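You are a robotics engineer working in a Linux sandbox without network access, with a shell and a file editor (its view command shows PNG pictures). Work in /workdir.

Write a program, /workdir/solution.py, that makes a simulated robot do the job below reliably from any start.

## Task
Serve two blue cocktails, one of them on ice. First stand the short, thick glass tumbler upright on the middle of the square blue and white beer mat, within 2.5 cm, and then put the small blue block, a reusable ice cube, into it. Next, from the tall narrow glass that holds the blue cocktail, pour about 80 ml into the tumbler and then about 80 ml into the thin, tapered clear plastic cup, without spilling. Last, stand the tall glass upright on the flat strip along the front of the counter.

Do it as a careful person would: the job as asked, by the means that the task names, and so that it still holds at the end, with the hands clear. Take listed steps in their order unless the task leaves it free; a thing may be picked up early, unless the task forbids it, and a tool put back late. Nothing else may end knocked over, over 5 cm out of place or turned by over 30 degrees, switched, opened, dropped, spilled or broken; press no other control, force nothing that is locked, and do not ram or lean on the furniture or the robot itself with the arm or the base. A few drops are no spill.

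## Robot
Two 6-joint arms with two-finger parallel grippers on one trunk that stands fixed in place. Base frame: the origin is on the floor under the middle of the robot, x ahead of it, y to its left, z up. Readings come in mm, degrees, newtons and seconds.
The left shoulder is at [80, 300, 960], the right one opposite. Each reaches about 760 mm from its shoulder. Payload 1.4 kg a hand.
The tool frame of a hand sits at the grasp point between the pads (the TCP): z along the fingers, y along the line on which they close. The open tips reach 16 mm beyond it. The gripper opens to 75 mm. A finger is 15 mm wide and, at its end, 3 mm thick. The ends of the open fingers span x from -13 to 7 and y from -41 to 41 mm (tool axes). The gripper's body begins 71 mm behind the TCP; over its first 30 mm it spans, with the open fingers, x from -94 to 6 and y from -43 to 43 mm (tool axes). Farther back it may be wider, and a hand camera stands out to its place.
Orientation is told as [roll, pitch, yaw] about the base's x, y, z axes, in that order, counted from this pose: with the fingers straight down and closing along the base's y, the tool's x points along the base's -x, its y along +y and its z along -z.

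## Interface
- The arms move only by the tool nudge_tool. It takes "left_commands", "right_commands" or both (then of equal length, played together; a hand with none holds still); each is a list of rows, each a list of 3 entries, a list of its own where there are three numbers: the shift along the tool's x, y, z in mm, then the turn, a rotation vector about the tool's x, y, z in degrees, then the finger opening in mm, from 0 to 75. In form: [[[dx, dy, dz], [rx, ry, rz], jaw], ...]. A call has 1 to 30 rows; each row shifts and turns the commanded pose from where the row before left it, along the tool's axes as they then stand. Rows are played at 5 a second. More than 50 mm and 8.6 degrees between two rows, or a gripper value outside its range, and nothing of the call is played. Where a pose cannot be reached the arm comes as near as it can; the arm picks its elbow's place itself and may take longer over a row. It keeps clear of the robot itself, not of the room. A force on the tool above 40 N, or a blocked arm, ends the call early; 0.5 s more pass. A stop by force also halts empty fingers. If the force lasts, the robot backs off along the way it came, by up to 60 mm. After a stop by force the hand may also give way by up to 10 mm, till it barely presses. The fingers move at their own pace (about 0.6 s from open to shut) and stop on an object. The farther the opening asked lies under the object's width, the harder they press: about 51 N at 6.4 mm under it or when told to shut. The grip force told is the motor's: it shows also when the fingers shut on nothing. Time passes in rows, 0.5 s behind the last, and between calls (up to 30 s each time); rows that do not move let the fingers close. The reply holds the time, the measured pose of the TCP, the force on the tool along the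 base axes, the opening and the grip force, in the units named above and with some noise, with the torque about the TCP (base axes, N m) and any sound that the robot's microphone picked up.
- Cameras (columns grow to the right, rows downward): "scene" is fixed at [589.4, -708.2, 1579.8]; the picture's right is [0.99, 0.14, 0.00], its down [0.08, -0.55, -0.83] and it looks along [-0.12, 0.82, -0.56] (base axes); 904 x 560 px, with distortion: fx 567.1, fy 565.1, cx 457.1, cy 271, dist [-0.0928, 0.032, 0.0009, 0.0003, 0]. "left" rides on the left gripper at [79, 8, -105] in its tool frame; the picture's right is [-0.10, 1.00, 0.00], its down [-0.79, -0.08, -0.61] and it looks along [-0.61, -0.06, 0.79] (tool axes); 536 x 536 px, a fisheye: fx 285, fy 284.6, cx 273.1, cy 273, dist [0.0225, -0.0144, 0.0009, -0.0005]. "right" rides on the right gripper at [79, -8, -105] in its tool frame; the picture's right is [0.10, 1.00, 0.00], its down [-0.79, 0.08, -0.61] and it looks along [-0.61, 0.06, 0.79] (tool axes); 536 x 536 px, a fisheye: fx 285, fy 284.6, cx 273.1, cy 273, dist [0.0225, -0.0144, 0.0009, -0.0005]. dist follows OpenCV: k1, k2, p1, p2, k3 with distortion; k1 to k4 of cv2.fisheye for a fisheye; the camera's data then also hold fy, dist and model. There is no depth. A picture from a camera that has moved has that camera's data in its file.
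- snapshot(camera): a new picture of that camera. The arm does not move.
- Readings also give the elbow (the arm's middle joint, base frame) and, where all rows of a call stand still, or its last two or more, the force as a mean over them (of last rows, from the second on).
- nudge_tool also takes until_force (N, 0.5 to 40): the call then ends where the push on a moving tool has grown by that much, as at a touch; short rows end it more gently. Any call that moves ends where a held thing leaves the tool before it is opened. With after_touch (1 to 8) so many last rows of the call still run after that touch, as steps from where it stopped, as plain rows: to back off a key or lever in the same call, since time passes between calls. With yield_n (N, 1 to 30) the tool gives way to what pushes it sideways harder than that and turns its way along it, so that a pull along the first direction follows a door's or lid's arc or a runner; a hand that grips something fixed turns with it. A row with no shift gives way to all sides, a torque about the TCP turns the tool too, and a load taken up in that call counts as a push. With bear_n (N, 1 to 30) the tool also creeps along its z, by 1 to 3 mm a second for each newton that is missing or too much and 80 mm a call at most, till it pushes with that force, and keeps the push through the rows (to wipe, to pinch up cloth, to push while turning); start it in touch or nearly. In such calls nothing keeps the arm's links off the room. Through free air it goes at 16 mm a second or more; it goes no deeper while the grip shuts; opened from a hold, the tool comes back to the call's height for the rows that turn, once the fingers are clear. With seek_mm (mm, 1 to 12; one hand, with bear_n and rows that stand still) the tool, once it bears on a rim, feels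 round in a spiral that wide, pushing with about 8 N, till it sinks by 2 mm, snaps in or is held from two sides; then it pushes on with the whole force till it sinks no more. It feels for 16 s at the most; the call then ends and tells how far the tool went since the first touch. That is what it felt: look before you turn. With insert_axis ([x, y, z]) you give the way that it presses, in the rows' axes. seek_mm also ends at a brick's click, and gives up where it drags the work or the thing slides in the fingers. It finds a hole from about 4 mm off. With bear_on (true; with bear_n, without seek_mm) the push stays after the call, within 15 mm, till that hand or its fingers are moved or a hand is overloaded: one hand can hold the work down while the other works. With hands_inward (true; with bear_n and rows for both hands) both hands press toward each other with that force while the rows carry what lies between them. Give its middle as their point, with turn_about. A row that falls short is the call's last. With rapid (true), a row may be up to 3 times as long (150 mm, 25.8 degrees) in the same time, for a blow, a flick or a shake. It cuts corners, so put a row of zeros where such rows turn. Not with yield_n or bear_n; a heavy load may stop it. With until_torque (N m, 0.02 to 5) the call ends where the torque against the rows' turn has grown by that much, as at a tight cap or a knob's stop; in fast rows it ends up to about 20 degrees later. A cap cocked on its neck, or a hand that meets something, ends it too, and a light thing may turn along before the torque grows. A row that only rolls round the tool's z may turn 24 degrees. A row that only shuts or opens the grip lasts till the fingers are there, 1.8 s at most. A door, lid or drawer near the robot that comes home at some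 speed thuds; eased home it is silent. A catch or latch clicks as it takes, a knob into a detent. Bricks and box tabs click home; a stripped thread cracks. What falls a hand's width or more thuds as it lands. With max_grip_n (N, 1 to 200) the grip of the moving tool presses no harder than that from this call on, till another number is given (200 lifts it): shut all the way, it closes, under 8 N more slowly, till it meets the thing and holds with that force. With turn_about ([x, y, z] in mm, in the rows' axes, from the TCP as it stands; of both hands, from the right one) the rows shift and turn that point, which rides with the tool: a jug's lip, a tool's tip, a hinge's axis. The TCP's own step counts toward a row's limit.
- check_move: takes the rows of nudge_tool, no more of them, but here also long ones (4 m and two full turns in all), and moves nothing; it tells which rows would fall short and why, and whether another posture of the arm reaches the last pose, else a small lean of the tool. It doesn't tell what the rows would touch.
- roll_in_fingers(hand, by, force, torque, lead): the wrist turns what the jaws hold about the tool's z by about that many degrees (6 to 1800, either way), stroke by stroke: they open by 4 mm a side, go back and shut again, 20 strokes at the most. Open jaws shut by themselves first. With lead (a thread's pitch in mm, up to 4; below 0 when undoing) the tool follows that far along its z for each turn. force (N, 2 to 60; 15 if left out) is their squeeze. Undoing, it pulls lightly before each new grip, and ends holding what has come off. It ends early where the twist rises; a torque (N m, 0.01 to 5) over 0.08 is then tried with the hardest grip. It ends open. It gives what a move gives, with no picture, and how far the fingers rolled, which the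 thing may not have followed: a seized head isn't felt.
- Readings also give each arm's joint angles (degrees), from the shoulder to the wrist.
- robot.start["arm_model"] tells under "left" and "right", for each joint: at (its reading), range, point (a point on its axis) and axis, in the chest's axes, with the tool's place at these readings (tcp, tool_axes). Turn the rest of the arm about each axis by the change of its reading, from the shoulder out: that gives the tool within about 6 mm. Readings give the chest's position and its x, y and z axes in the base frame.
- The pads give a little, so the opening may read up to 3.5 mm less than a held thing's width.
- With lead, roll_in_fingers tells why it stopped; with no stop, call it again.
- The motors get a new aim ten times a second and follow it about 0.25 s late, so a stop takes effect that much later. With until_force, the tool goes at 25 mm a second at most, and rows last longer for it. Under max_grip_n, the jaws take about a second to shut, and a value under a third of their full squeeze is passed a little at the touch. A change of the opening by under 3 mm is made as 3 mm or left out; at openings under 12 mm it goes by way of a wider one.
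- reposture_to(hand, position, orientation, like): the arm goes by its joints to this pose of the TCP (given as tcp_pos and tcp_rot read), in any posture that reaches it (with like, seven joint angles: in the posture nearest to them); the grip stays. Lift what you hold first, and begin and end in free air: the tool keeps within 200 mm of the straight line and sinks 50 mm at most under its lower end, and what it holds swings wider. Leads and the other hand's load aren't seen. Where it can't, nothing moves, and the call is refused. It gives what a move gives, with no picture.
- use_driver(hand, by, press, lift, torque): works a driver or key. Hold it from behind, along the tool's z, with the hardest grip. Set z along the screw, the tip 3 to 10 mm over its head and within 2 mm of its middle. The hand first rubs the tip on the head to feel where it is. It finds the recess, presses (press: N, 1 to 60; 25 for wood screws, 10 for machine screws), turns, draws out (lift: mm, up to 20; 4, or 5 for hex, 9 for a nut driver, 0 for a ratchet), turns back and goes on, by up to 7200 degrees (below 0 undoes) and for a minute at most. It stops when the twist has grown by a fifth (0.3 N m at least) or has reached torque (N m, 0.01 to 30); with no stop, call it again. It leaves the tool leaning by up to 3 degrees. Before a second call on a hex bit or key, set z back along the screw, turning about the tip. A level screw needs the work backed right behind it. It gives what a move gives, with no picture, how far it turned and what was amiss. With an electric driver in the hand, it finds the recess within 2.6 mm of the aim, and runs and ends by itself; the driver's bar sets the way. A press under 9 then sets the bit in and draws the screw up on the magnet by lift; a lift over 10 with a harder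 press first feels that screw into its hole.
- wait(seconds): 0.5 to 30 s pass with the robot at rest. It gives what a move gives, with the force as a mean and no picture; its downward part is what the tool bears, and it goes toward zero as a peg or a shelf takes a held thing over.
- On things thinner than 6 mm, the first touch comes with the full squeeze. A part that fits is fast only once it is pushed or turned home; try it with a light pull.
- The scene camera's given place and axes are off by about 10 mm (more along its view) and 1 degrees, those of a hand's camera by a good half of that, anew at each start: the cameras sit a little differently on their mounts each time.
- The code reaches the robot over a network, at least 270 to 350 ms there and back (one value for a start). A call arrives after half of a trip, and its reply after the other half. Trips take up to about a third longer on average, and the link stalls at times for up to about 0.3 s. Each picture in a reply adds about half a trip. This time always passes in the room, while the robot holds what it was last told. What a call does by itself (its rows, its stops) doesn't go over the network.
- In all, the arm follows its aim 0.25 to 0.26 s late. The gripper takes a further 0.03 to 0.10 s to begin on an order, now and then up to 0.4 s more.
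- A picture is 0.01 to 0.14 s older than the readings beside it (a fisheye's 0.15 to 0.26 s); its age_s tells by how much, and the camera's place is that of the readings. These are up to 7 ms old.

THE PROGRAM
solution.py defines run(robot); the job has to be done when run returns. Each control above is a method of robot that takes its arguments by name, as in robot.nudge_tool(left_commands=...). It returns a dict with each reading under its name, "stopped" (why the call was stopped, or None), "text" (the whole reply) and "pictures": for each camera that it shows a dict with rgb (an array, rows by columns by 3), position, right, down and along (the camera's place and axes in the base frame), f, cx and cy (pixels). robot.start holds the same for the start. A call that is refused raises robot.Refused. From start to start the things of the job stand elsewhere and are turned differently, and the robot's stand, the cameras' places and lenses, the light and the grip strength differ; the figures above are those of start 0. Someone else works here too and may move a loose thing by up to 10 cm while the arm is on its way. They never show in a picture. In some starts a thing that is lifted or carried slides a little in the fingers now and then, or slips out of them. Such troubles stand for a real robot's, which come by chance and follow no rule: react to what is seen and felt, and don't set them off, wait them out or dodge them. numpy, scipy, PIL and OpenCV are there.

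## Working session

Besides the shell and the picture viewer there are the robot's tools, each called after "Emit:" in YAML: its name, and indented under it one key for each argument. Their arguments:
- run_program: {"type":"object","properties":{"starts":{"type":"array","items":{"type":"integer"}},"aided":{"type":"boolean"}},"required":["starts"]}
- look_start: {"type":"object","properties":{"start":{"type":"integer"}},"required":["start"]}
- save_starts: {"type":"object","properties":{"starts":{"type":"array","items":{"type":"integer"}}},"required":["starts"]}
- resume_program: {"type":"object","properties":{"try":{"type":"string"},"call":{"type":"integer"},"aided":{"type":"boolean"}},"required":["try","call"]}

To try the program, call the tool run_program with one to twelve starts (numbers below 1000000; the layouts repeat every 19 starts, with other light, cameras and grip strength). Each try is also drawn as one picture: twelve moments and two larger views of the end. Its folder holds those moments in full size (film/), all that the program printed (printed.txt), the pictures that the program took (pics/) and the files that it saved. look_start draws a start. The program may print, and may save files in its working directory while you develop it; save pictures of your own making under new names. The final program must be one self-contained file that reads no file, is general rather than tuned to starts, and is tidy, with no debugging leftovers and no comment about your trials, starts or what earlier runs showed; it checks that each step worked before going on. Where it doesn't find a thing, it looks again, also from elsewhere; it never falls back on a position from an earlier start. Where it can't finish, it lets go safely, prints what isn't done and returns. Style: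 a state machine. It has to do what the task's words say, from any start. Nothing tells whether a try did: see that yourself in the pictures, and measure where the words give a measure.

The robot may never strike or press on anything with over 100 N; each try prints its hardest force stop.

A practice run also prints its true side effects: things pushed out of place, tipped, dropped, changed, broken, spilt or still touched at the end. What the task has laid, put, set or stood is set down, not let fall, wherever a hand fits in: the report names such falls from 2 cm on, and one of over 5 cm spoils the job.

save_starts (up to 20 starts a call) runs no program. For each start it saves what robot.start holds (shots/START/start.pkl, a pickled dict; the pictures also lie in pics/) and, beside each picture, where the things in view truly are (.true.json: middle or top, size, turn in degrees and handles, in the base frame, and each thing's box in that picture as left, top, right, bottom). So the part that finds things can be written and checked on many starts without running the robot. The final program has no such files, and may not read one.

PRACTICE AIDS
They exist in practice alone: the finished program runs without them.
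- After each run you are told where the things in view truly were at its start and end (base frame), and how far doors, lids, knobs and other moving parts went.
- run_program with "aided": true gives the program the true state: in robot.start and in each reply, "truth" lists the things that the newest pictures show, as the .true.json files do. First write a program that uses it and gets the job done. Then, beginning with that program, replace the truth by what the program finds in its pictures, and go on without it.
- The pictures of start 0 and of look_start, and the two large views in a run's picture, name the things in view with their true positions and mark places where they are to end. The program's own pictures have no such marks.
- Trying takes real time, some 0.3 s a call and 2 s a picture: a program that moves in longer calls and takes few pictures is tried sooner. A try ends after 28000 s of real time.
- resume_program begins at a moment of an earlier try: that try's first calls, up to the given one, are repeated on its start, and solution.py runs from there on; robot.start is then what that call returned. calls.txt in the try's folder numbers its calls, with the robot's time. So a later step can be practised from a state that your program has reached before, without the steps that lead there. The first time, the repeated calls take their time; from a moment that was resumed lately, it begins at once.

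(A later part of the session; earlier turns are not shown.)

View /tmp/a.png

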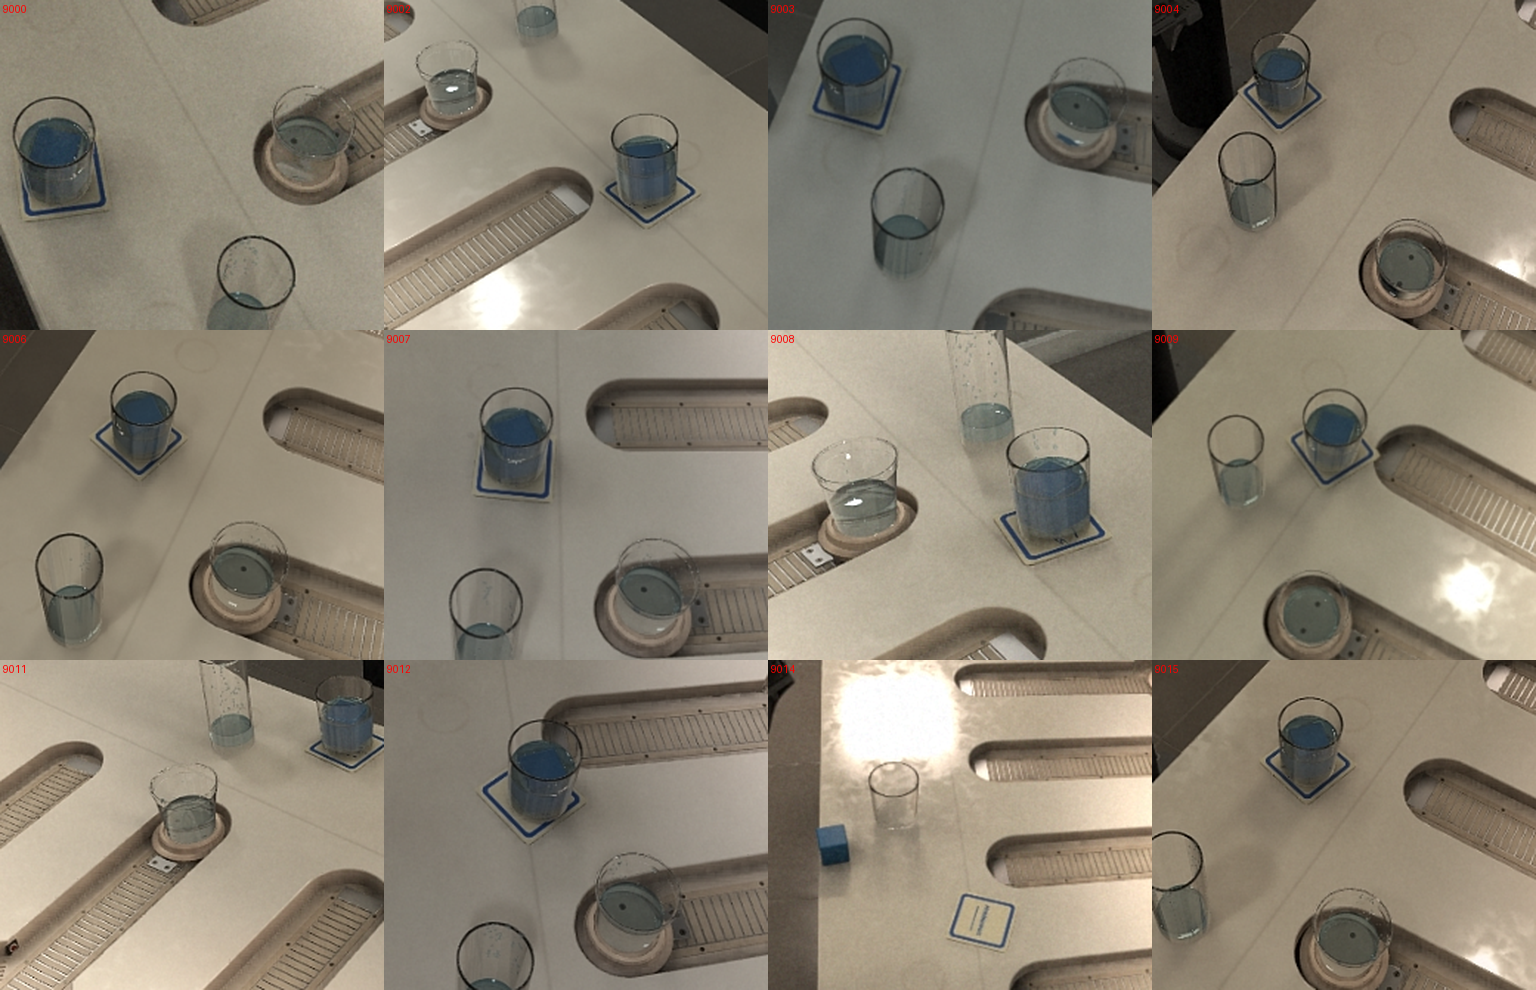

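```bash
cd /workdir && cat dev/devlog.py dev/e6.py; cat src/f_hand.py src/e_arm.py
```

```text
import pickle, time as _time, traceback
LOG = []
np.set_printoptions(precision=1, suppress=True, linewidth=200)
NM = {'tumbler': 'tumbler', 'glass': 'tall glass', 'cup': 'plastic cup', 'mat': 'beer mat', 'cube': 'small block'}
JOB = []
class Rec:
    def __init__(s, robot):
        s.r = robot; s.start = robot.start; s.Refused = robot.Refused; s.tag = ''; s.truth = {}; s.n = 0; s.t = 0; s.stack = []
        s.add('start', {}, robot.start)
    def add(s, name, kw, r):
        d = {k: (v if k != 'pictures' else {c: {a: b for a, b in pc.items() if a != 'rgb'} for c, pc in v.items()}) for k, v in r.items()}
        d['call'] = name; d['kw'] = kw; d['tag'] = '/'.join(s.stack); d['n'] = s.n; s.t = r.get('time', s.t)
        if JOB:
            d['hands'] = {h.name: dict(command=h.command, aim=h.aim, weight=h.weight, centre=h.centre, offsets=h.offsets.copy(), mount=h.mount, stated=h.stated_mount, trim=h.trim,
                                       load=h.load and tuple(h.load), opening=h.opening) for h in JOB[0].crew.hands}
            d['places'] = {k: v.copy() for k, v in JOB[0].world.places.items()}; d['scene'] = JOB[0].crew.scene.offsets.copy(); d['volume'] = JOB[0].volume
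        for t in r.get('truth', []):
            o = s.truth.get(t['name'])
            if o and JOB and t['name'] in NM.values() and flat_distance(o['centre'], t['centre']) > 8 and not any(h.load and NM[h.load.name] == t['name'] for h in JOB[0].crew.hands):
                say('  TRUTH moved', t['name'], np.array(o['centre']), '->', np.array(t['centre']))
            s.truth[t['name']] = t
        LOG.append(d)
    def __getattr__(s, name):
        def f(**kw):
            s.n += 1; r = getattr(s.r, name)(**kw); s.add(name, kw, r)
            if r.get('stopped'): say('STOPPED', r['stopped'])
            for k in r:
                if 'sound' in k or 'hear' in k: say(k, r[k])
            return r
        return f
def say(*a):
    print('#%d t%.0f' % (REC.n, REC.t), *a, file=NOTES, flush=True)
def wrap(cls, name, after=None, loud=False):
    f = getattr(cls, name)
    def g(self, *a, **k):
        REC.stack.append(name)
        if loud: say('==' if cls is Job else '--', name, *[x for x in a if isinstance(x, (str, float))])
        try:
            r = f(self, *a, **k)
        except Setback as e:
            if not getattr(e, 'told', 0): say('SETBACK', e); e.told = 1
            raise
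        finally:
            REC.stack.pop()
        if after: after(self, r, *a, **k)
        return r
    setattr(cls, name, g)
def tru(name):
    t = REC.truth.get(NM[name])
    return np.array([t['centre'][0], t['centre'][1], t['foot_top_z'][0]]) if t else np.zeros(3)
def a_absorb(w, r, view, name, s):
    if not r: return say('  REJECTED', name, s.place, s.tilt, s.score)
    say('  saw', getattr(view.eye, 'name', 'scene'), name, 'score %.2f' % s.score, 'z %.1f' % (s.place[2] - COUNTER - SHAPES[name].foot), 'tilt', s.tilt, 'd %.0f' % np.linalg.norm(view.position - s.place[:3]), 'map-true', (w.places[name][:3] - tru(name))[:2])
def a_spot(c, r, view, name, S, least):
    if not r: say('  miss', getattr(view.eye, 'name', 'scene'), name, 'least', least, [('%.2f' % s.score, s.place[:2].round()) for s in S[:1]])
def a_settle(h, r, *a, **k):
    say('  settled', h.name, 'at', h.aim[0].round(), 'err', *h.error(), 'trim', h.trim)
def a_pick(c, r, name, onward):
    say('  holds', name, c.hand.name, 'pitch', c.hand.load.pitch, 'az %.0f' % (bearing(c.hand.aim[1][:, 1]) - 90), 'width', c.hand.load.width, c.hand.width(), 'foot', c.hand.load.foot, 'offsets', c.hand.offsets)
def instrument(robot):
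    global REC, NOTES
    NOTES = open('notes.txt', 'w'); REC = Rec(robot)
    for n in 'prepare survey take_tumbler place_tumbler take_cube lower_cube check_ice take_glass aim_pour gauge_glass tip_glass stand_glass finish recover give_up'.split(): wrap(Job, n, loud=True)
    wrap(Map, 'absorb', a_absorb); wrap(Crew, 'accept', a_spot); wrap(Hand, 'settle', a_settle); wrap(Crew, 'pick', a_pick, True)
    for n in 'search inspect stand_at let_go'.split(): wrap(Crew, n, loud=True)
    wrap(Hand, 'calibrate', lambda h, r: say('  mount', h.name, r, h.mount[0] - h.stated_mount[0]))
    wrap(Hand, 'grip', lambda h, r, o: say('  grip', o, '->', r, 'err', *h.error()))
    for cls, n, f in EXTRA: wrap(cls, n, f)
    job = Job(REC); JOB.append(job)
    return job
EXTRA = [
    (Job, 'gauge_glass', lambda j, r, *a: say('  GAUGE', 'V %.1f' % j.volume, j.served, 'lag %.2f' % j.lag)),
    (CloseUp, 'volume', lambda c, r, *a: say('  level', r, 'bounds', a[2], 'expected', a[3])),
    (CloseUp, 'locate', lambda c, r, *a: say('  located %.2f' % r[1], 'shift', r[0].foot - a[0].foot, 'grip %.1f' % (-r[0].foot @ r[0].axes[:, 2]), 'lean', r[0].lean())),
    (Job, 'tip_glass', lambda j, r, *a: say('  TIP had %.2f' % j.tipped, 'plan', j.pour.direction - j.pour.azimuth, j.pour.azimuth)),
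    (Job, 'room_for_fingers', lambda j, r, *a: say('  depth', r)),
    (Job, 'check_ice', lambda j, r, *a: say('  iced', j.iced)),
    (Crew, 'last_look', lambda c, r, n: say('  last look', n, r if r is None else (r - c.world.places[n])[:2])),
]
def _seat(f):
    def g(view, load, **k):
        l, s = f(view, load, **k); say('  seat', load.name, '%.2f' % s, 'shift', l.foot - load.foot, 'slid %.1f' % np.linalg.norm(l.foot - l.seat), 'lean', l.lean()); return l, s
    return g
for _k in list(SEATS): SEATS[_k] = _seat(SEATS[_k])
def finish_log():
    pickle.dump(LOG, open('log.pkl', 'wb'))
    if JOB: say('END', JOB[0].served, JOB[0].volume)


def run(robot):
    job = instrument(robot); Job.SETBACKS = 4; Job.STEPS = 55
    try:
        job.run()
    except Exception:
        traceback.print_exc(); say(traceback.format_exc())
    finally:
        finish_log()


# ---------------------------------------------------------------- hands

SHUT = 0.8   # fingers that read less than this hold nothing


def blend(poses, marks, at):
    """Poses in between a list of poses that are reached at the given marks."""
    positions, axes = (np.array(part) for part in zip(*poses))
    leg = np.clip(np.searchsorted(marks, at) - 1, 0, len(poses) - 2)
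    share = ((at - marks[leg]) / (marks[leg + 1] - marks[leg]))[:, None]
    turns = Rotation.from_matrix(np.swapaxes(axes[:-1], 1, 2) @ axes[1:]).as_rotvec()
    return (positions[leg] + share * (positions[leg + 1] - positions[leg]),
            axes[leg] @ Rotation.from_rotvec(share * turns[leg]).as_matrix())


def timing(poses, speed, rate):
    """When each of a list of poses is reached, at `speed` mm and `rate` degrees a unit of time."""
    legs = [max(np.linalg.norm(b[0] - a[0]) / speed, np.linalg.norm(turn_vector(a[1].T @ b[1])) / rate, 1e-6)
            for a, b in zip(poses, poses[1:])]
    return np.r_[0, np.cumsum(legs)]


def raised(pose, by):
    return pose[0] + by * UP, pose[1]


class Load(NamedTuple):
    """A thing in the fingers."""
    name: str
    foot: np.ndarray         # the middle of its foot, in tool axes
    axes: np.ndarray         # its own axes, in tool axes
    pitch: float             # the tool's pitch at which it is about upright
    width: float = 0.0       # the opening as read when it was taken
    seat: np.ndarray = None  # its foot when it was taken

    def hull(self):
        return posed(SHAPES[self.name].hull(), self.foot, self.axes)

    def centre(self):
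        return self.foot + 0.36 * SHAPES[self.name].height * self.axes[:, 2]

    def slid(self):
        return float(np.linalg.norm(self.foot - self.seat))

    def lean(self):
        """The turn that would right it while the tool is at its pitch and points along x."""
        return np.degrees(np.cross(attitude(0, self.pitch) @ self.axes[:, 2], UP))

    def upright(self, azimuth):
        """The tool's axes at which it is upright, with the fingers towards `azimuth`."""
        return attitude(azimuth, 0) @ FINGERS_DOWN @ turn(self.lean()) @ attitude(0, self.pitch)

    def tilt(self, axes):
        """How far it is from upright while the tool has these axes."""
        return float(np.degrees(np.arccos(np.clip(axes[2] @ self.axes[:, 2], -1, 1))))


class Hand:
    """One arm with its gripper and camera. Poses are true ones; the arm's flaws are made up for in here.

    Its offsets are the true joint angles less the read ones, followed by a shift of the whole arm.
    """

    ROW = 0.2   # seconds
    HOP = np.outer([0.25, 0.5, 0.75, 1, 0.75, 0.48, 0.25, 0.09, 0], [0, -1.6, -1.6, -1.6, 0, 0])
    doubt = np.diag([1.0, 1.0, 1.2, 3.0, 3.0, 2.5, 5.0, 5.0, 4.0]) ** 2
    noise = np.array([1.5, 1.5, 0.6])

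    def __init__(self, robot, name, side):
        self.robot, self.name, self.side, self.reading = robot, name, side, robot.start
        self.arm = Arm(robot.start["arm_model"][name], np.array(robot.start["chest position"]), side)
        self.offsets = np.zeros(9)
        self.trim = np.zeros(6)   # joint angles that are added to the command against friction
        self.load, self.weight, self.centre = None, 0.0, np.zeros(3)
        self.opening = 75.0
        self.aim = self.command = position, axes = self.read_pose()
        self.blank = view = View(robot.start["pictures"][name])
        self.stated_mount = self.mount = (view.position - position) @ axes, axes.T @ view.axes

    # -- where it is

    def read_pose(self):
        rotation = Rotation.from_euler("xyz", self.reading[self.name + "_tcp_rot"], degrees=True)
        return np.array(self.reading[self.name + "_tcp_pos"], float), rotation.as_matrix() @ FINGERS_DOWN

    def true_pose(self, read, offsets):
        position, axes = self.arm.pose(self.arm.posture(*read)[0] + offsets[:6])
        return position + offsets[6:], axes

    def pose(self):
        return self.true_pose(self.read_pose(), self.offsets)

    def angles(self, positions, axes):
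        """The joint angles that are read at true poses."""
        return self.arm.posture(positions - self.offsets[6:], axes)[0] - self.offsets[:6]

    def correct(self, offsets):
        self.aim = self.true_pose(self.arm.pose(self.angles(*self.aim)), offsets)
        self.offsets = offsets

    def width(self):
        return self.reading[self.name + "_grip_width"]

    def lost_load(self):
        return bool(self.load) and self.width() < SHUT

    def holds_badly(self):
        """Whether the load has slid far in the fingers or is about to slip off them."""
        return self.load.slid() > 18 or abs(self.width() - self.load.width) > min(0.3 * self.load.width, 4)

    def error(self):
        """Shift and turn from where the tool is to where it should be."""
        position, axes = self.pose()
        return self.aim[0] - position, turn_vector(self.aim[1] @ axes.T)

    # -- what it can do

    def ease(self, positions, axes, load):
        angles = self.angles(positions, axes)
        if load:
            angles = angles - self.arm.give(positions, axes, SHAPES[load.name].weight, load.centre())
        return self.arm.ease(angles)

    def body(self, positions, axes, opening):
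        """Middles and radii of balls that stand for the gripper and the forearm, at many poses."""
        points = np.concatenate([both_fingers(FINGER, opening), PALM])
        joints = self.arm.posture(positions, axes)[1]
        elbow, bend = joints[..., 2:3, :], joints[..., 3:4, :]
        forearm = elbow + np.linspace(0, 1, 5)[:, None] * (bend - elbow)
        middles = np.concatenate([posed(np.concatenate([points, BALLS[:, :3]]), positions, axes), forearm], -2)
        return middles, np.r_[np.zeros(len(points)), BALLS[:, 3], np.full(5, 45.0)]

    # -- moving

    def commands(self, positions, axes, weights, trims):
        angles = self.angles(positions, axes) + trims - self.arm.give(positions, axes, weights, self.centre)
        return self.arm.pose(self.arm.within_range(angles))

    def play(self, positions, axes):
        poses = [self.command, *zip(positions, axes)]
        rows = [[((b[0] - a[0]) @ a[1]).tolist(), turn_vector(a[1].T @ b[1]).tolist(), float(self.opening)]
                for a, b in zip(poses, poses[1:])]
        self.reading = self.robot.nudge_tool(**{self.name + "_commands": rows})
        self.command = poses[-1]
        trouble = self.reading["stopped"] or next((key for key in self.reading if "out of reach" in key), None)
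        if trouble:
            self.stay()
            raise Setback(f"the {self.name} hand was stopped: {trouble}")

    def stay(self):
        """Commands the pose where the tool is outright, as a stop leaves the arm with a command of its own."""
        self.aim, self.trim = self.pose(), np.zeros(6)
        self.command = position, axes = self.commands(*self.aim, self.weight, self.trim)
        orientation = Rotation.from_matrix(axes @ FINGERS_DOWN).as_euler("xyz", degrees=True)
        self.reading = self.robot.reposture_to(hand=self.name, position=position.tolist(),
                                               orientation=orientation.tolist(),
                                               like=list(self.reading[self.name + "_joint angles"]))

    def move(self, poses, speed=150.0, rate=30.0, weight=None, trim=None):
        """Goes smoothly through poses while the borne weight and the trim change to the given ones.

        With a heavy load, each call ends in a small hop: coming from above, friction takes from the arm's sag
        instead of adding to it, and the arm isn't taken for blocked.
        """
        poses = [self.aim, *poses]
        marks = timing(poses, speed * self.ROW, rate * self.ROW)
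        weights = np.array([self.weight, self.weight if weight is None else weight])
        trims = np.array([self.trim, self.trim if trim is None else trim])
        length = max(marks[-1] + np.abs(trims[1] - trims[0]).max() / 2 + abs(weights[1] - weights[0]), 1.0)
        calls = int(np.ceil(length / 22))
        count = int(np.ceil(length / calls)) + 3
        paces = np.minimum(np.minimum(np.arange(count), np.arange(count)[::-1]) + 1, 4.0)
        for call in range(calls):
            shares = (call + np.cumsum(np.r_[paces, np.zeros(5)]) / paces.sum()) / calls
            positions, axes = blend(poses, marks, shares * marks[-1])
            weight, trim = np.interp(shares, [0, 1], weights), trims[0] + shares[:, None] * (trims[1] - trims[0])
            hop = weight[-1] > 3 and self.load and self.load.tilt(axes[-1]) < 30
            if hop:
                trim[-len(self.HOP):] += self.HOP
            rows = slice(None if hop else count)
            self.play(*self.commands(positions[rows], axes[rows], weight[rows], trim[rows]))
            self.aim, self.weight, self.trim = (positions[-1], axes[-1]), weight[-1], trim[-1]

    def settle(self, shift=2.0, angle=1.5, tries=3):
        """Trims the command till the tool is at its aim."""
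        for _ in range(tries):
            off, turned = self.error()
            if np.linalg.norm(off) < shift and np.linalg.norm(turned) < angle:
                break
            lag = self.angles(*self.aim) - self.angles(*self.pose())
            self.move([self.aim], trim=np.clip(self.trim + lag, -6, 6))

    def grip(self, opening):
        self.opening = opening
        self.play([self.command[0]], [self.command[1]])
        return self.width()

    # -- looking

    def camera(self, view, offsets):
        position, axes = self.true_pose(view.read_pose, offsets)
        return position + axes @ self.mount[0], axes @ self.mount[1]

    def pixels(self, points):
        """Where points given in tool axes show in the hand's pictures."""
        return self.blank.lens((points - self.mount[0]) @ self.mount[1])

    def masked(self, view, opening, load):
        """A copy of a view of this hand's camera in which the gripper and a load are left out."""
        view = copy.copy(view)
        view.usable = self.blank.usable.copy()
        parts = np.split(both_fingers(FINGER, opening), 2) + [PALM] + ([load.hull()] if load else [])
        for part in parts:
            view.hide(self.pixels(part))
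        return view

    def look(self):
        """A new view from the hand's camera."""
        view = View(self.robot.snapshot(camera=self.name)["pictures"][self.name])
        axes = view.axes @ self.stated_mount[1].T
        view.eye, view.read_pose = self, (view.position - axes @ self.stated_mount[0], axes)
        view.position, view.axes = self.camera(view, self.offsets)
        return self.masked(view, self.width(), self.load)

    def in_tool_axes(self, view):
        """A copy of a view of this hand's camera that is posed in tool axes and has nothing left out."""
        view = copy.copy(view)
        (view.position, view.axes), view.usable = self.mount, self.blank.usable.copy()
        return view

    def calibrate(self):
        """Finds how the camera sits on its mount. Returns whether the fingers showed well enough."""
        self.mount = self.stated_mount
        shift, twist, score = find_mount(self.in_tool_axes(self.look()), self.width())
        if score > 0.5:
            self.mount = self.mount[0] + shift, self.mount[1] @ twist
        return score > 0.5


# ---------------------------------------------------------------- arms

class Arm:
    """Closed-form kinematics of one arm, for many tool poses at once."""

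    STIFFNESS = np.array([80.0, 80.0, 90.0, 10.0, 10.0, 10.0]) * 1000   # N mm per radian, of each joint

    def __init__(self, model, chest, side):
        joints = [i for i, axis in enumerate(model["axis"]) if np.any(axis)]
        points, axes = np.array(model["point"])[joints] + chest, np.array(model["axis"])[joints]
        wrist = points[4] + axes[4] * ((points[5] - points[4]) @ axes[4])
        tcp, tool = np.array(model["tcp"]) + chest, np.array(model["tool_axes"]).T
        self.side = side
        self.base = at_height(points[0], points[1][2])
        self.links = np.linalg.norm(np.diff([self.base, points[1], points[2], points[3], wrist], axis=0), axis=1)
        self.wrist = (wrist - tcp) @ tool
        self.limits = np.array(model["range"], float)[joints]
        self.zero = np.zeros(6)
        self.zero = np.array(model["at"])[joints] - self.posture(tcp, tool)[0]
        self.limits[2, 0] = self.zero[2] + 12   # keeps the elbow from straightening

    def posture(self, position, axes):
        """Joint angles, points on the joints' axes, and those axes. Too far a pose gives a stretched arm."""
        offset, upper, fore, drop = self.links
        wrist = position + axes @ self.wrist
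        out = unit((wrist - self.base) * [1, 1, 0])
        left, finger, closing = np.cross(UP, out), axes[..., 2], axes[..., 1]
        down = unit(finger - left * dot(finger, left)[..., None])
        shoulder, bend = self.base + offset * out, wrist - drop * down
        span = np.linalg.norm(bend - shoulder, axis=-1)

        def from_vertical(vector):
            return np.arctan2(dot(vector, out), vector[..., 2]) % (2 * np.pi)

        def corner(a, b, opposite):
            return np.arccos(np.clip((a * a + b * b - opposite * opposite) / (2 * a * b), -1, 1))

        lean, flex = from_vertical(bend - shoulder) - corner(upper, span, fore), np.pi - corner(upper, fore, span)
        elbow = shoulder + upper * (np.sin(lean)[..., None] * out + np.cos(lean)[..., None] * UP)
        hinge = np.cross(down, left)
        angles = np.degrees(np.stack([
            -self.side * np.arctan2(out[..., 1], out[..., 0]), lean, flex, from_vertical(down) - lean - flex,
            self.side * np.arcsin(np.clip(dot(finger, left), -1, 1)),
            -self.side * np.arctan2(dot(closing, hinge), dot(closing, np.cross(hinge, finger)))], -1))
        points = np.stack([self.base + 0 * wrist, shoulder, elbow, bend, wrist, wrist], -2)
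        lines = np.stack([-self.side * UP + 0 * wrist, left, left, left, self.side * hinge, -self.side * finger], -2)
        return angles + self.zero, points, lines

    def ease(self, angles):
        """How far joint angles lie inside the arm's range; below 0 they are out of reach."""
        return np.minimum(angles - self.limits[:, 0], self.limits[:, 1] - angles).min(-1)

    def within_range(self, angles):
        """The nearest angles that the arm can take. Too straight an elbow is bent at the cost of reach alone."""
        missing = np.maximum(self.limits[2, 0] - angles[..., 2:3], 0)
        return np.clip(angles + missing * [0, -0.5, 1, -0.5, 0, 0], *self.limits.T)

    def pose(self, angles):
        """Position and axes of the tool at these joint angles."""
        offset, upper, fore, drop = self.links
        swing, lean, flex, bend, fold, roll = np.moveaxis(np.radians(angles - self.zero)[..., None], -2, 0)
        out = heading(-self.side * np.degrees(swing[..., 0]))
        left = np.cross(UP, out)
        first, second, down = (np.sin(a) * out + np.cos(a) * UP for a in (lean, lean + flex, lean + flex + bend))
        finger, hinge = np.cos(fold) * down + np.sin(self.side * fold) * left, np.cross(down, left)
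        closing = np.cos(roll) * np.cross(hinge, finger) - np.sin(self.side * roll) * hinge
        axes = np.stack([np.cross(closing, finger), closing, finger], -1)
        return self.base + offset * out + upper * first + fore * second + drop * down - axes @ self.wrist, axes

    def give(self, position, axes, weight, centre):
        """How far each joint gives way under a weight (N) that hangs at `centre` (tool axes)."""
        _, points, lines = self.posture(position, axes)
        levers = np.cross(lines, (position + axes @ centre)[..., None, :] - points)[..., 2]
        return np.degrees(-np.asarray(weight)[..., None] * levers / self.STIFFNESS)
```

```bash
cd /workdir && cat > dev/e7.py <<'EOF'

def a_stand(c, spots):
    h = c.hand; (p, ax), comfort = c.planner.placing(h, h.load, spots)
    say('  placing', comfort, 'at', p, 'pitch/az', h.load.pitch, bearing(ax[:, 1]) - 90, 'lean', h.load.lean(), 'foot', h.load.foot,
        'ease', [float(h.ease(q, ax, h.load)) for q in (p, p + LIFT * UP)], float(h.ease(p + 60 * UP, ax, None)), 'angles', h.angles(p, ax), h.angles(p + 60 * UP, ax),
        'clear', c.planner.clearance(h, p[None], ax[None], 36, None, [h.load.name]), 'offsets', h.offsets, 'spots', np.array(spots)[:1])
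_sa = Crew.stand_at
def _stand_at(c, spots, *a):
    a_stand(c, spots); return _sa(c, spots, *a)
Crew.stand_at = _stand_at

def run(robot):
    job = instrument(robot); Job.SETBACKS = 2; Job.STEPS = 55
    try:
        job.run()
    except Exception:
        traceback.print_exc(); say(traceback.format_exc())
    finally:
        finish_log()
EOF
dev/mk.sh e7
```

```text
(no output)
```

Emit:
run_program:
  starts: [9014]

```text
start 9014: the program ran to its end; ended at 331 s after 142 calls; force stops 0; side effects: none; picture: runs/026_start9014/film.png
truly, at the start (base frame, mm): tumbler middle [507.0, 293.0, 946.0], turned -108.0 degrees; beer mat middle [625.0, 74.0, 901.0], turned -111.0 degrees; small block middle [405.0, 222.0, 922.0], turned -81.0 degrees; tall glass middle [517.0, -165.0, 975.0], turned 86.0 degrees; plastic cup middle [700.0, -305.0, 933.0], turned -90.0 degrees; counter front strip top [510.0, 100.0, 900.0], turned -90.0 degrees; fifth lane key middle [403.0, -305.0, 775.0], slid to -0.0 (shut 0.0, open 5.0); second lane key middle [403.0, 421.0, 775.0], slid to -0.0 (shut 0.0, open 5.0); third lane key middle [403.0, 186.0, 775.0], slid to -0.0 (shut 0.0, open 5.0); fourth lane key middle [403.0, -57.0, 775.0], slid to -0.0 (shut 0.0, open 5.0); sixth lane key middle [403.0, -548.0, 775.0], slid to -0.0 (shut 0.0, open 5.0); first lane key middle [403.0, 662.0, 775.0], slid to -0.0 (shut 0.0, open 5.0); fifth cup carrier middle [701.0, -305.0, 886.0], slid to 334.8 (shut 0.0, open 335.0)
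truly, at the end (base frame, mm): tumbler middle [622.0, 72.0, 948.0], turned -136.0 degrees; beer mat middle [625.0, 74.0, 901.0], turned -111.0 degrees; tall glass middle [539.0, -234.0, 975.0], turned 92.0 degrees; plastic cup middle [699.0, -307.0, 933.0], turned -88.0 degrees; counter front strip top [510.0, 100.0, 900.0], turned -90.0 degrees; fifth lane key middle [403.0, -305.0, 775.0], slid to -0.0 (shut 0.0, open 5.0); sixth lane key middle [403.0, -548.0, 775.0], slid to -0.0 (shut 0.0, open 5.0); third lane key middle [403.0, 186.0, 775.0], slid to -0.0 (shut 0.0, open 5.0); fifth cup carrier middle [701.0, -305.0, 886.0], slid to 334.8 (shut 0.0, open 335.0); fourth lane key middle [403.0, -57.0, 775.0], slid to -0.0 (shut 0.0, open 5.0)
truly, parts that move: fifth lane key slides from 0 (shut) to 5 (open) mm: -0 at the start, -0 to -0 on the way, -0 at the end; second lane key slides from 0 (shut) to 5 (open) mm: -0 at the start, -0 to -0 on the way, -0 at the end; third lane key slides from 0 (shut) to 5 (open) mm: -0 at the start, -0 to -0 on the way, -0 at the end; fourth lane key slides from 0 (shut) to 5 (open) mm: -0 at the start, -0 to -0 on the way, -0 at the end; sixth lane key slides from 0 (shut) to 5 (open) mm: -0 at the start, -0 to -0 on the way, -0 at the end; first lane key slides from 0 (shut) to 5 (open) mm: -0 at the start, -0 to -0 on the way, -0 at the end; fifth cup carrier slides from 0 (shut) to 335 (open) mm: 334.8 at the start, 334.8 to 334.8 on the way, 334.8 at the end; third cup carrier slides from 0 (shut) to 318 (open) mm: 0 at the start, 0 to 0 on the way, 0 at the end
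Poured into the tumbler: 85 ml
Poured into the cup: 76 ml
```

```bash
cd /workdir && cp /tmp/sol_025.py solution.py; grep -n -E "placing|holds|seat|==|saw (left|right) mat|saw scene mat" runs/026_start9014/notes.txt | cut -c1-420 | head -40
```

```text
1:#0 t0 == prepare
4:#4 t7 == survey
5:#5 t7   saw scene mat score 0.89 z -13.0 tilt [-0.1  0. ] d 1141 map-true [619.5  66.1]
17:#12 t23   saw left mat score 1.00 z 4.9 tilt [-0.6  0.3] d 236 map-true [640.2  68.3]
19:#14 t27   saw left mat score 0.99 z -3.5 tilt [-0.2  0.8] d 365 map-true [641.1  67.8]
23:#17 t40 == take_tumbler
24:#18 t40   saw scene mat score 0.89 z -3.8 tilt [ 0. -0.] d 1135 map-true [639.2  66.8]
36:#30 t66   seat tumbler 0.66 shift [ 1.6  5.7 -1.5] slid 6.1 lean [ 0. -0.  0.]
38:#31 t68   holds tumbler left pitch 54.0 az 10 width 7.0 6.6 foot [ 68.7 -31.8  52.5] offsets [ 0.3 -0.2 -0.9 -4.  -1.   0.8 -7.2 -0.6  0.8]
39:#31 t68 == place_tumbler
41:#33 t72   saw left mat score 1.00 z 1.7 tilt [-0.6  0.7] d 223 map-true [640.4  66.6]
43:#33 t72   placing 1.2246285691351524 at [642.6  98.4 988.4] pitch/az 54.0 -7.896320027495648 lean [ 0. -0.  0.] foot [ 68.7 -31.8  52.5] ease [28.89972332232253, 19.22795812123003] 3.2246285691351524 angles [ 20.9  45.   55.4  31.3 101.2   7.3] [ 20.9  51.8  29.   50.9 101.2   7.3] clear [68.2] offsets [ 0.2 -0.1 -0.7 -4.1 -0.6  0.5 -7.5 -0.3  0.7] spots [[640.4  66.6 902. ]]
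44:#35 t75   seat tumbler 0.69 shift [-2.2 -1.4  4.3] slid 5.2 lean [ 0. -0.  0.]
51:#43 t90 == take_cube
52:#44 t90   saw scene mat score 0.73 z -4.1 tilt [-0. -0.] d 1136 map-true [642.7  65.6]
65:#54 t108   seat cube 1.00 shift [-1.6  0.1 -0.4] slid 1.7 lean [ 0.  -0.8  0. ]
67:#55 t110   holds cube left pitch 56.0 az 9 width 44.4 44.4 foot [34.1  0.1 25.1] offsets [ 0.2  0.5 -1.1 -4.6 -1.   0.6 -7.3 -1.4  1.9]
68:#55 t110 == lower_cube
71:#57 t114   seat cube 0.81 shift [ 1.2 -0.   0.2] slid 0.5 lean [ 0.  -4.3  0. ]
78:#66 t132 == check_ice
82:#68 t133 == take_glass
83:#69 t133   saw scene mat score 0.71 z -5.4 tilt [ 0. -0.] d 1136 map-true [643.9  66.7]
98:#81 t161   seat glass 0.98 shift [ 0.5  0.7 -2.9] slid 3.0 lean [-0.4 -0.   0. ]
100:#82 t165   holds glass right pitch 75.0 az 0 width 61.0 61.0 foot [86.9  0.7 18.6] offsets [-1.3  0.6  0.3  1.5 -0.8 -2.4 10.5 -0.5  2.5]
101:#82 t165 == aim_pour
104:#84 t170 == gauge_glass
107:#86 t175   seat glass 0.93 shift [-0.   0.2 -0.2] slid 3.2 lean [-0.4 -0.   0. ]
112:#88 t179   seat glass 0.94 shift [-0.1  0.1  0. ] slid 3.2 lean [-0.5 -0.1  0. ]
115:#88 t179 == tip_glass
119:#93 t191   seat glass 0.82 shift [0.6 0.  0.1] slid 3.3 lean [-0.6 -0.1  0. ]
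121:#96 t206 == gauge_glass
124:#97 t206   seat glass 0.93 shift [-0.5  0.2 -0.2] slid 3.5 lean [-0.7 -0.1  0. ]
127:#97 t206 == aim_pour
130:#99 t211 == gauge_glass
133:#101 t216   seat glass 0.93 shift [-0.  -0.1 -0. ] slid 3.5 lean [-0.7 -0.2  0. ]
136:#101 t216 == tip_glass
140:#104 t224   seat glass 0.78 shift [ 0.5 -0.1  0.1] slid 3.5 lean [-0.7 -0.1  0. ]
142:#107 t238 == gauge_glass
145:#108 t238   seat glass 0.93 shift [-0.4  0.1  0. ] slid 3.4 lean [-0.7 -0.1  0. ]
148:#108 t238 == aim_pour
```

```bash
cd /workdir && cat > dev/rs.py <<'EOF'
import sys,glob,json,os,numpy as np
sys.dont_write_bytecode=True
from PIL import Image
import importlib.util
sp=importlib.util.spec_from_file_location('s','/workdir/solution.py'); m=importlib.util.module_from_spec(sp); sp.loader.exec_module(m)
np.set_printoptions(precision=1,suppress=True,linewidth=200)
def pic(f):
    j=json.load(open(f[:-4]+'.json')); j['rgb']=np.array(Image.open(f).convert('RGB')); return j
along=np.array([[-0.10,1.0,0.0],[-0.79,-0.08,-0.61],[-0.61,-0.06,0.79]]).T; u,_,vt=np.linalg.svd(along); A0=u@vt; p0=np.array([79,8,-105.])
for f in sorted(glob.glob(sys.argv[1]+'/pics/*left.png'))[:16]:
    v=m.View(pic(f)); tool=v.axes@A0.T
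    print(os.path.basename(f), v.position-tool@p0, 'pitch %.1f'%np.degrees(np.arccos(-tool[2,2])), 'az %.1f'%(m.bearing(tool[:,1])-90))
EOF
python3 dev/rs.py runs/025_start9014; python3 dev/rs.py runs/026_start9014; python3 dev/mont.py 3 0.9 runs/025_start9014/pics/{027,032,039,043,046,050}_left.png
```

```text
000_left.png [290.5 374.2 884.6] pitch 0.9 az -0.4
002_left.png [ 309.   366.6 1070.5] pitch 23.8 az 14.8
012_left.png [ 425.3  283.4 1039.4] pitch 19.4 az 13.3
015_left.png [ 571.1  131.1 1027.7] pitch 45.4 az 16.1
017_left.png [ 486.3  204.4 1116.3] pitch 45.8 az 25.7
027_left.png [ 504.5  310.8 1052.2] pitch 35.3 az 15.5
032_left.png [ 515.7  257.9 1027.2] pitch 49.7 az 10.8
039_left.png [515.2 258.7 984.9] pitch 48.4 az 10.8
043_left.png [ 607.6  150.1 1022.8] pitch 50.4 az -0.3
046_left.png [ 602.8  147.  1012.2] pitch 49.0 az -6.7
050_left.png [ 641.8  154.7 1015.9] pitch 49.9 az -32.6
054_left.png [ 633.6  162.6 1002.9] pitch 48.8 az -11.9
057_left.png [ 637.1  130.7 1005.1] pitch 49.9 az -5.9
061_left.png [613.2 151.3 992.6] pitch 48.6 az -13.3
065_left.png [ 632.6  137.9 1023.2] pitch 49.7 az -16.2
068_left.png [ 604.8  153.  1023.2] pitch 49.4 az 3.2
000_left.png [290.5 374.2 884.6] pitch 0.9 az -0.4
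002_left.png [ 309.5  366.2 1071.2] pitch 23.7 az 14.9
012_left.png [ 425.3  283.7 1039.6] pitch 19.6 az 13.2
015_left.png [ 572.6  131.2 1026.4] pitch 45.8 az 16.1
017_left.png [ 485.8  205.6 1116.5] pitch 46.0 az 25.9
027_left.png [ 505.6  311.5 1052.9] pitch 35.6 az 15.2
031_left.png [ 501.6  329.1 1026.1] pitch 49.2 az 10.8
037_left.png [500.8 328.1 983.4] pitch 48.1 az 10.3
041_left.png [ 563.1   57.1 1017.5] pitch 50.1 az -29.9
044_left.png [ 638.   106.9 1018.8] pitch 50.9 az -7.7
054_left.png [ 578.   113.7 1073.7] pitch 47.6 az -6.8
058_left.png [413.6 224.2 987.7] pitch 51.6 az 8.2
061_left.png [413.5 227.8 985.5] pitch 51.5 az 8.7
068_left.png [411.1 230.8 945. ] pitch 50.8 az 9.0
072_left.png [ 613.5   97.8 1077.4] pitch 52.9 az -13.3
085_left.png [ 606.7   95.5 1059. ] pitch 57.0 az -18.2
```

View /tmp/a.png

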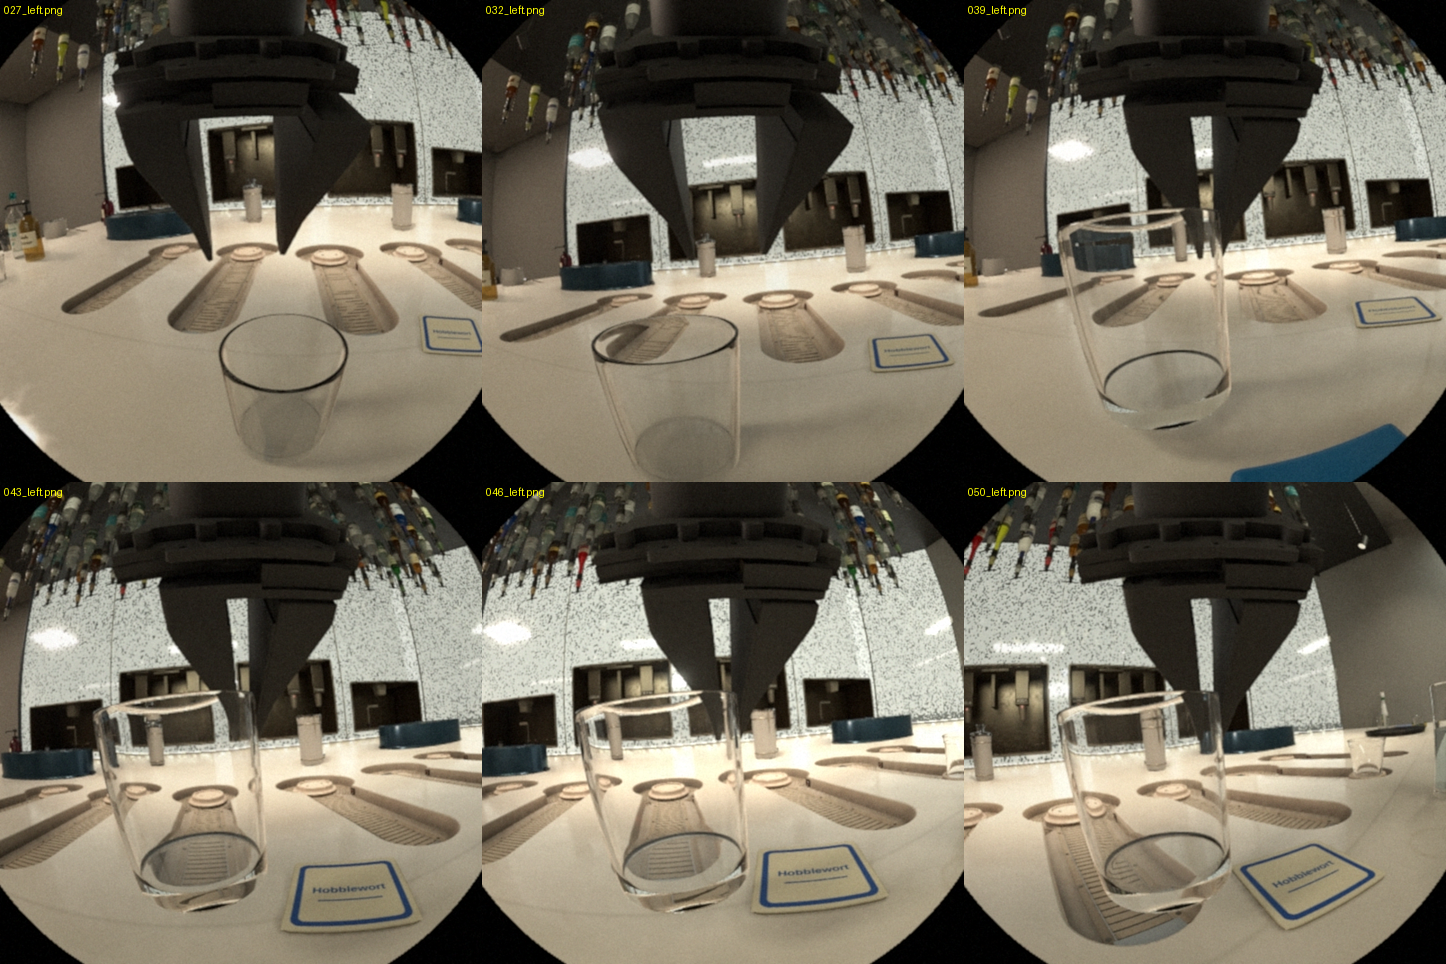

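```bash
cd /workdir && for r in 9006 9015; do echo == $r; grep -n -B3 -A3 reposture runs/025_start$r/calls.txt | cut -c1-100; ls runs/025_start$r/pics | grep png | tr '\n' ' '; echo; done
```

```text
== 9006
78-78 161.2 s nudge_tool
79-79 163.1 s nudge_tool
80-80 166.7 s nudge_tool
81:81 167.8 s reposture_to
82-82 169.3 s wait
83-83 171.6 s nudge_tool
84-84 173.1 s nudge_tool
000_left.png 000_right.png 000_scene.png 002_left.png 005_right.png 006_scene.png 009_right.png 013_left.png 015_left.png 020_right.png 023_right.png 024_scene.png 029_left.png 032_left.png 040_left.png 044_left.png 046_left.png 054_left.png 055_scene.png 058_left.png 065_left.png 071_left.png 075_left.png 086_left.png 087_scene.png 092_right.png 095_right.png 107_scene.png 109_right.png 110_scene.png 113_right.png 116_right.png 123_right.png 128_right.png 130_right.png 132_right.png 137_right.png 142_right.png 145_right.png 147_right.png 152_right.png 156_right.png 159_right.png 161_right.png 165_right.png 170_right.png 172_right.png 174_right.png 180_right.png 185_right.png 187_right.png 189_right.png 191_right.png 194_right.png 198_right.png 203_right.png 204_scene.png 206_right.png 214_right.png 216_scene.png 
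== 9015
59-59 115.7 s nudge_tool
60-60 117.9 s nudge_tool
61-61 120.3 s nudge_tool
62:62 121.4 s reposture_to
63-63 124.0 s nudge_tool
64-64 125.3 s wait
65-65 127.5 s nudge_tool
000_left.png 000_right.png 000_scene.png 002_left.png 005_right.png 006_scene.png 009_right.png 011_right.png 014_right.png 017_right.png 018_scene.png 023_left.png 027_left.png 033_left.png 038_left.png 040_left.png 049_left.png 050_scene.png 054_left.png 057_left.png 065_left.png 068_left.png 084_left.png 097_left.png 098_scene.png 103_right.png 106_right.png 112_right.png 116_right.png 119_right.png 121_right.png 126_right.png 131_right.png 133_right.png 135_right.png 139_right.png 144_right.png 146_right.png 148_right.png 153_right.png 158_right.png 160_right.png 162_right.png 166_right.png 171_right.png 172_scene.png 174_right.png 182_right.png 184_scene.png 
```

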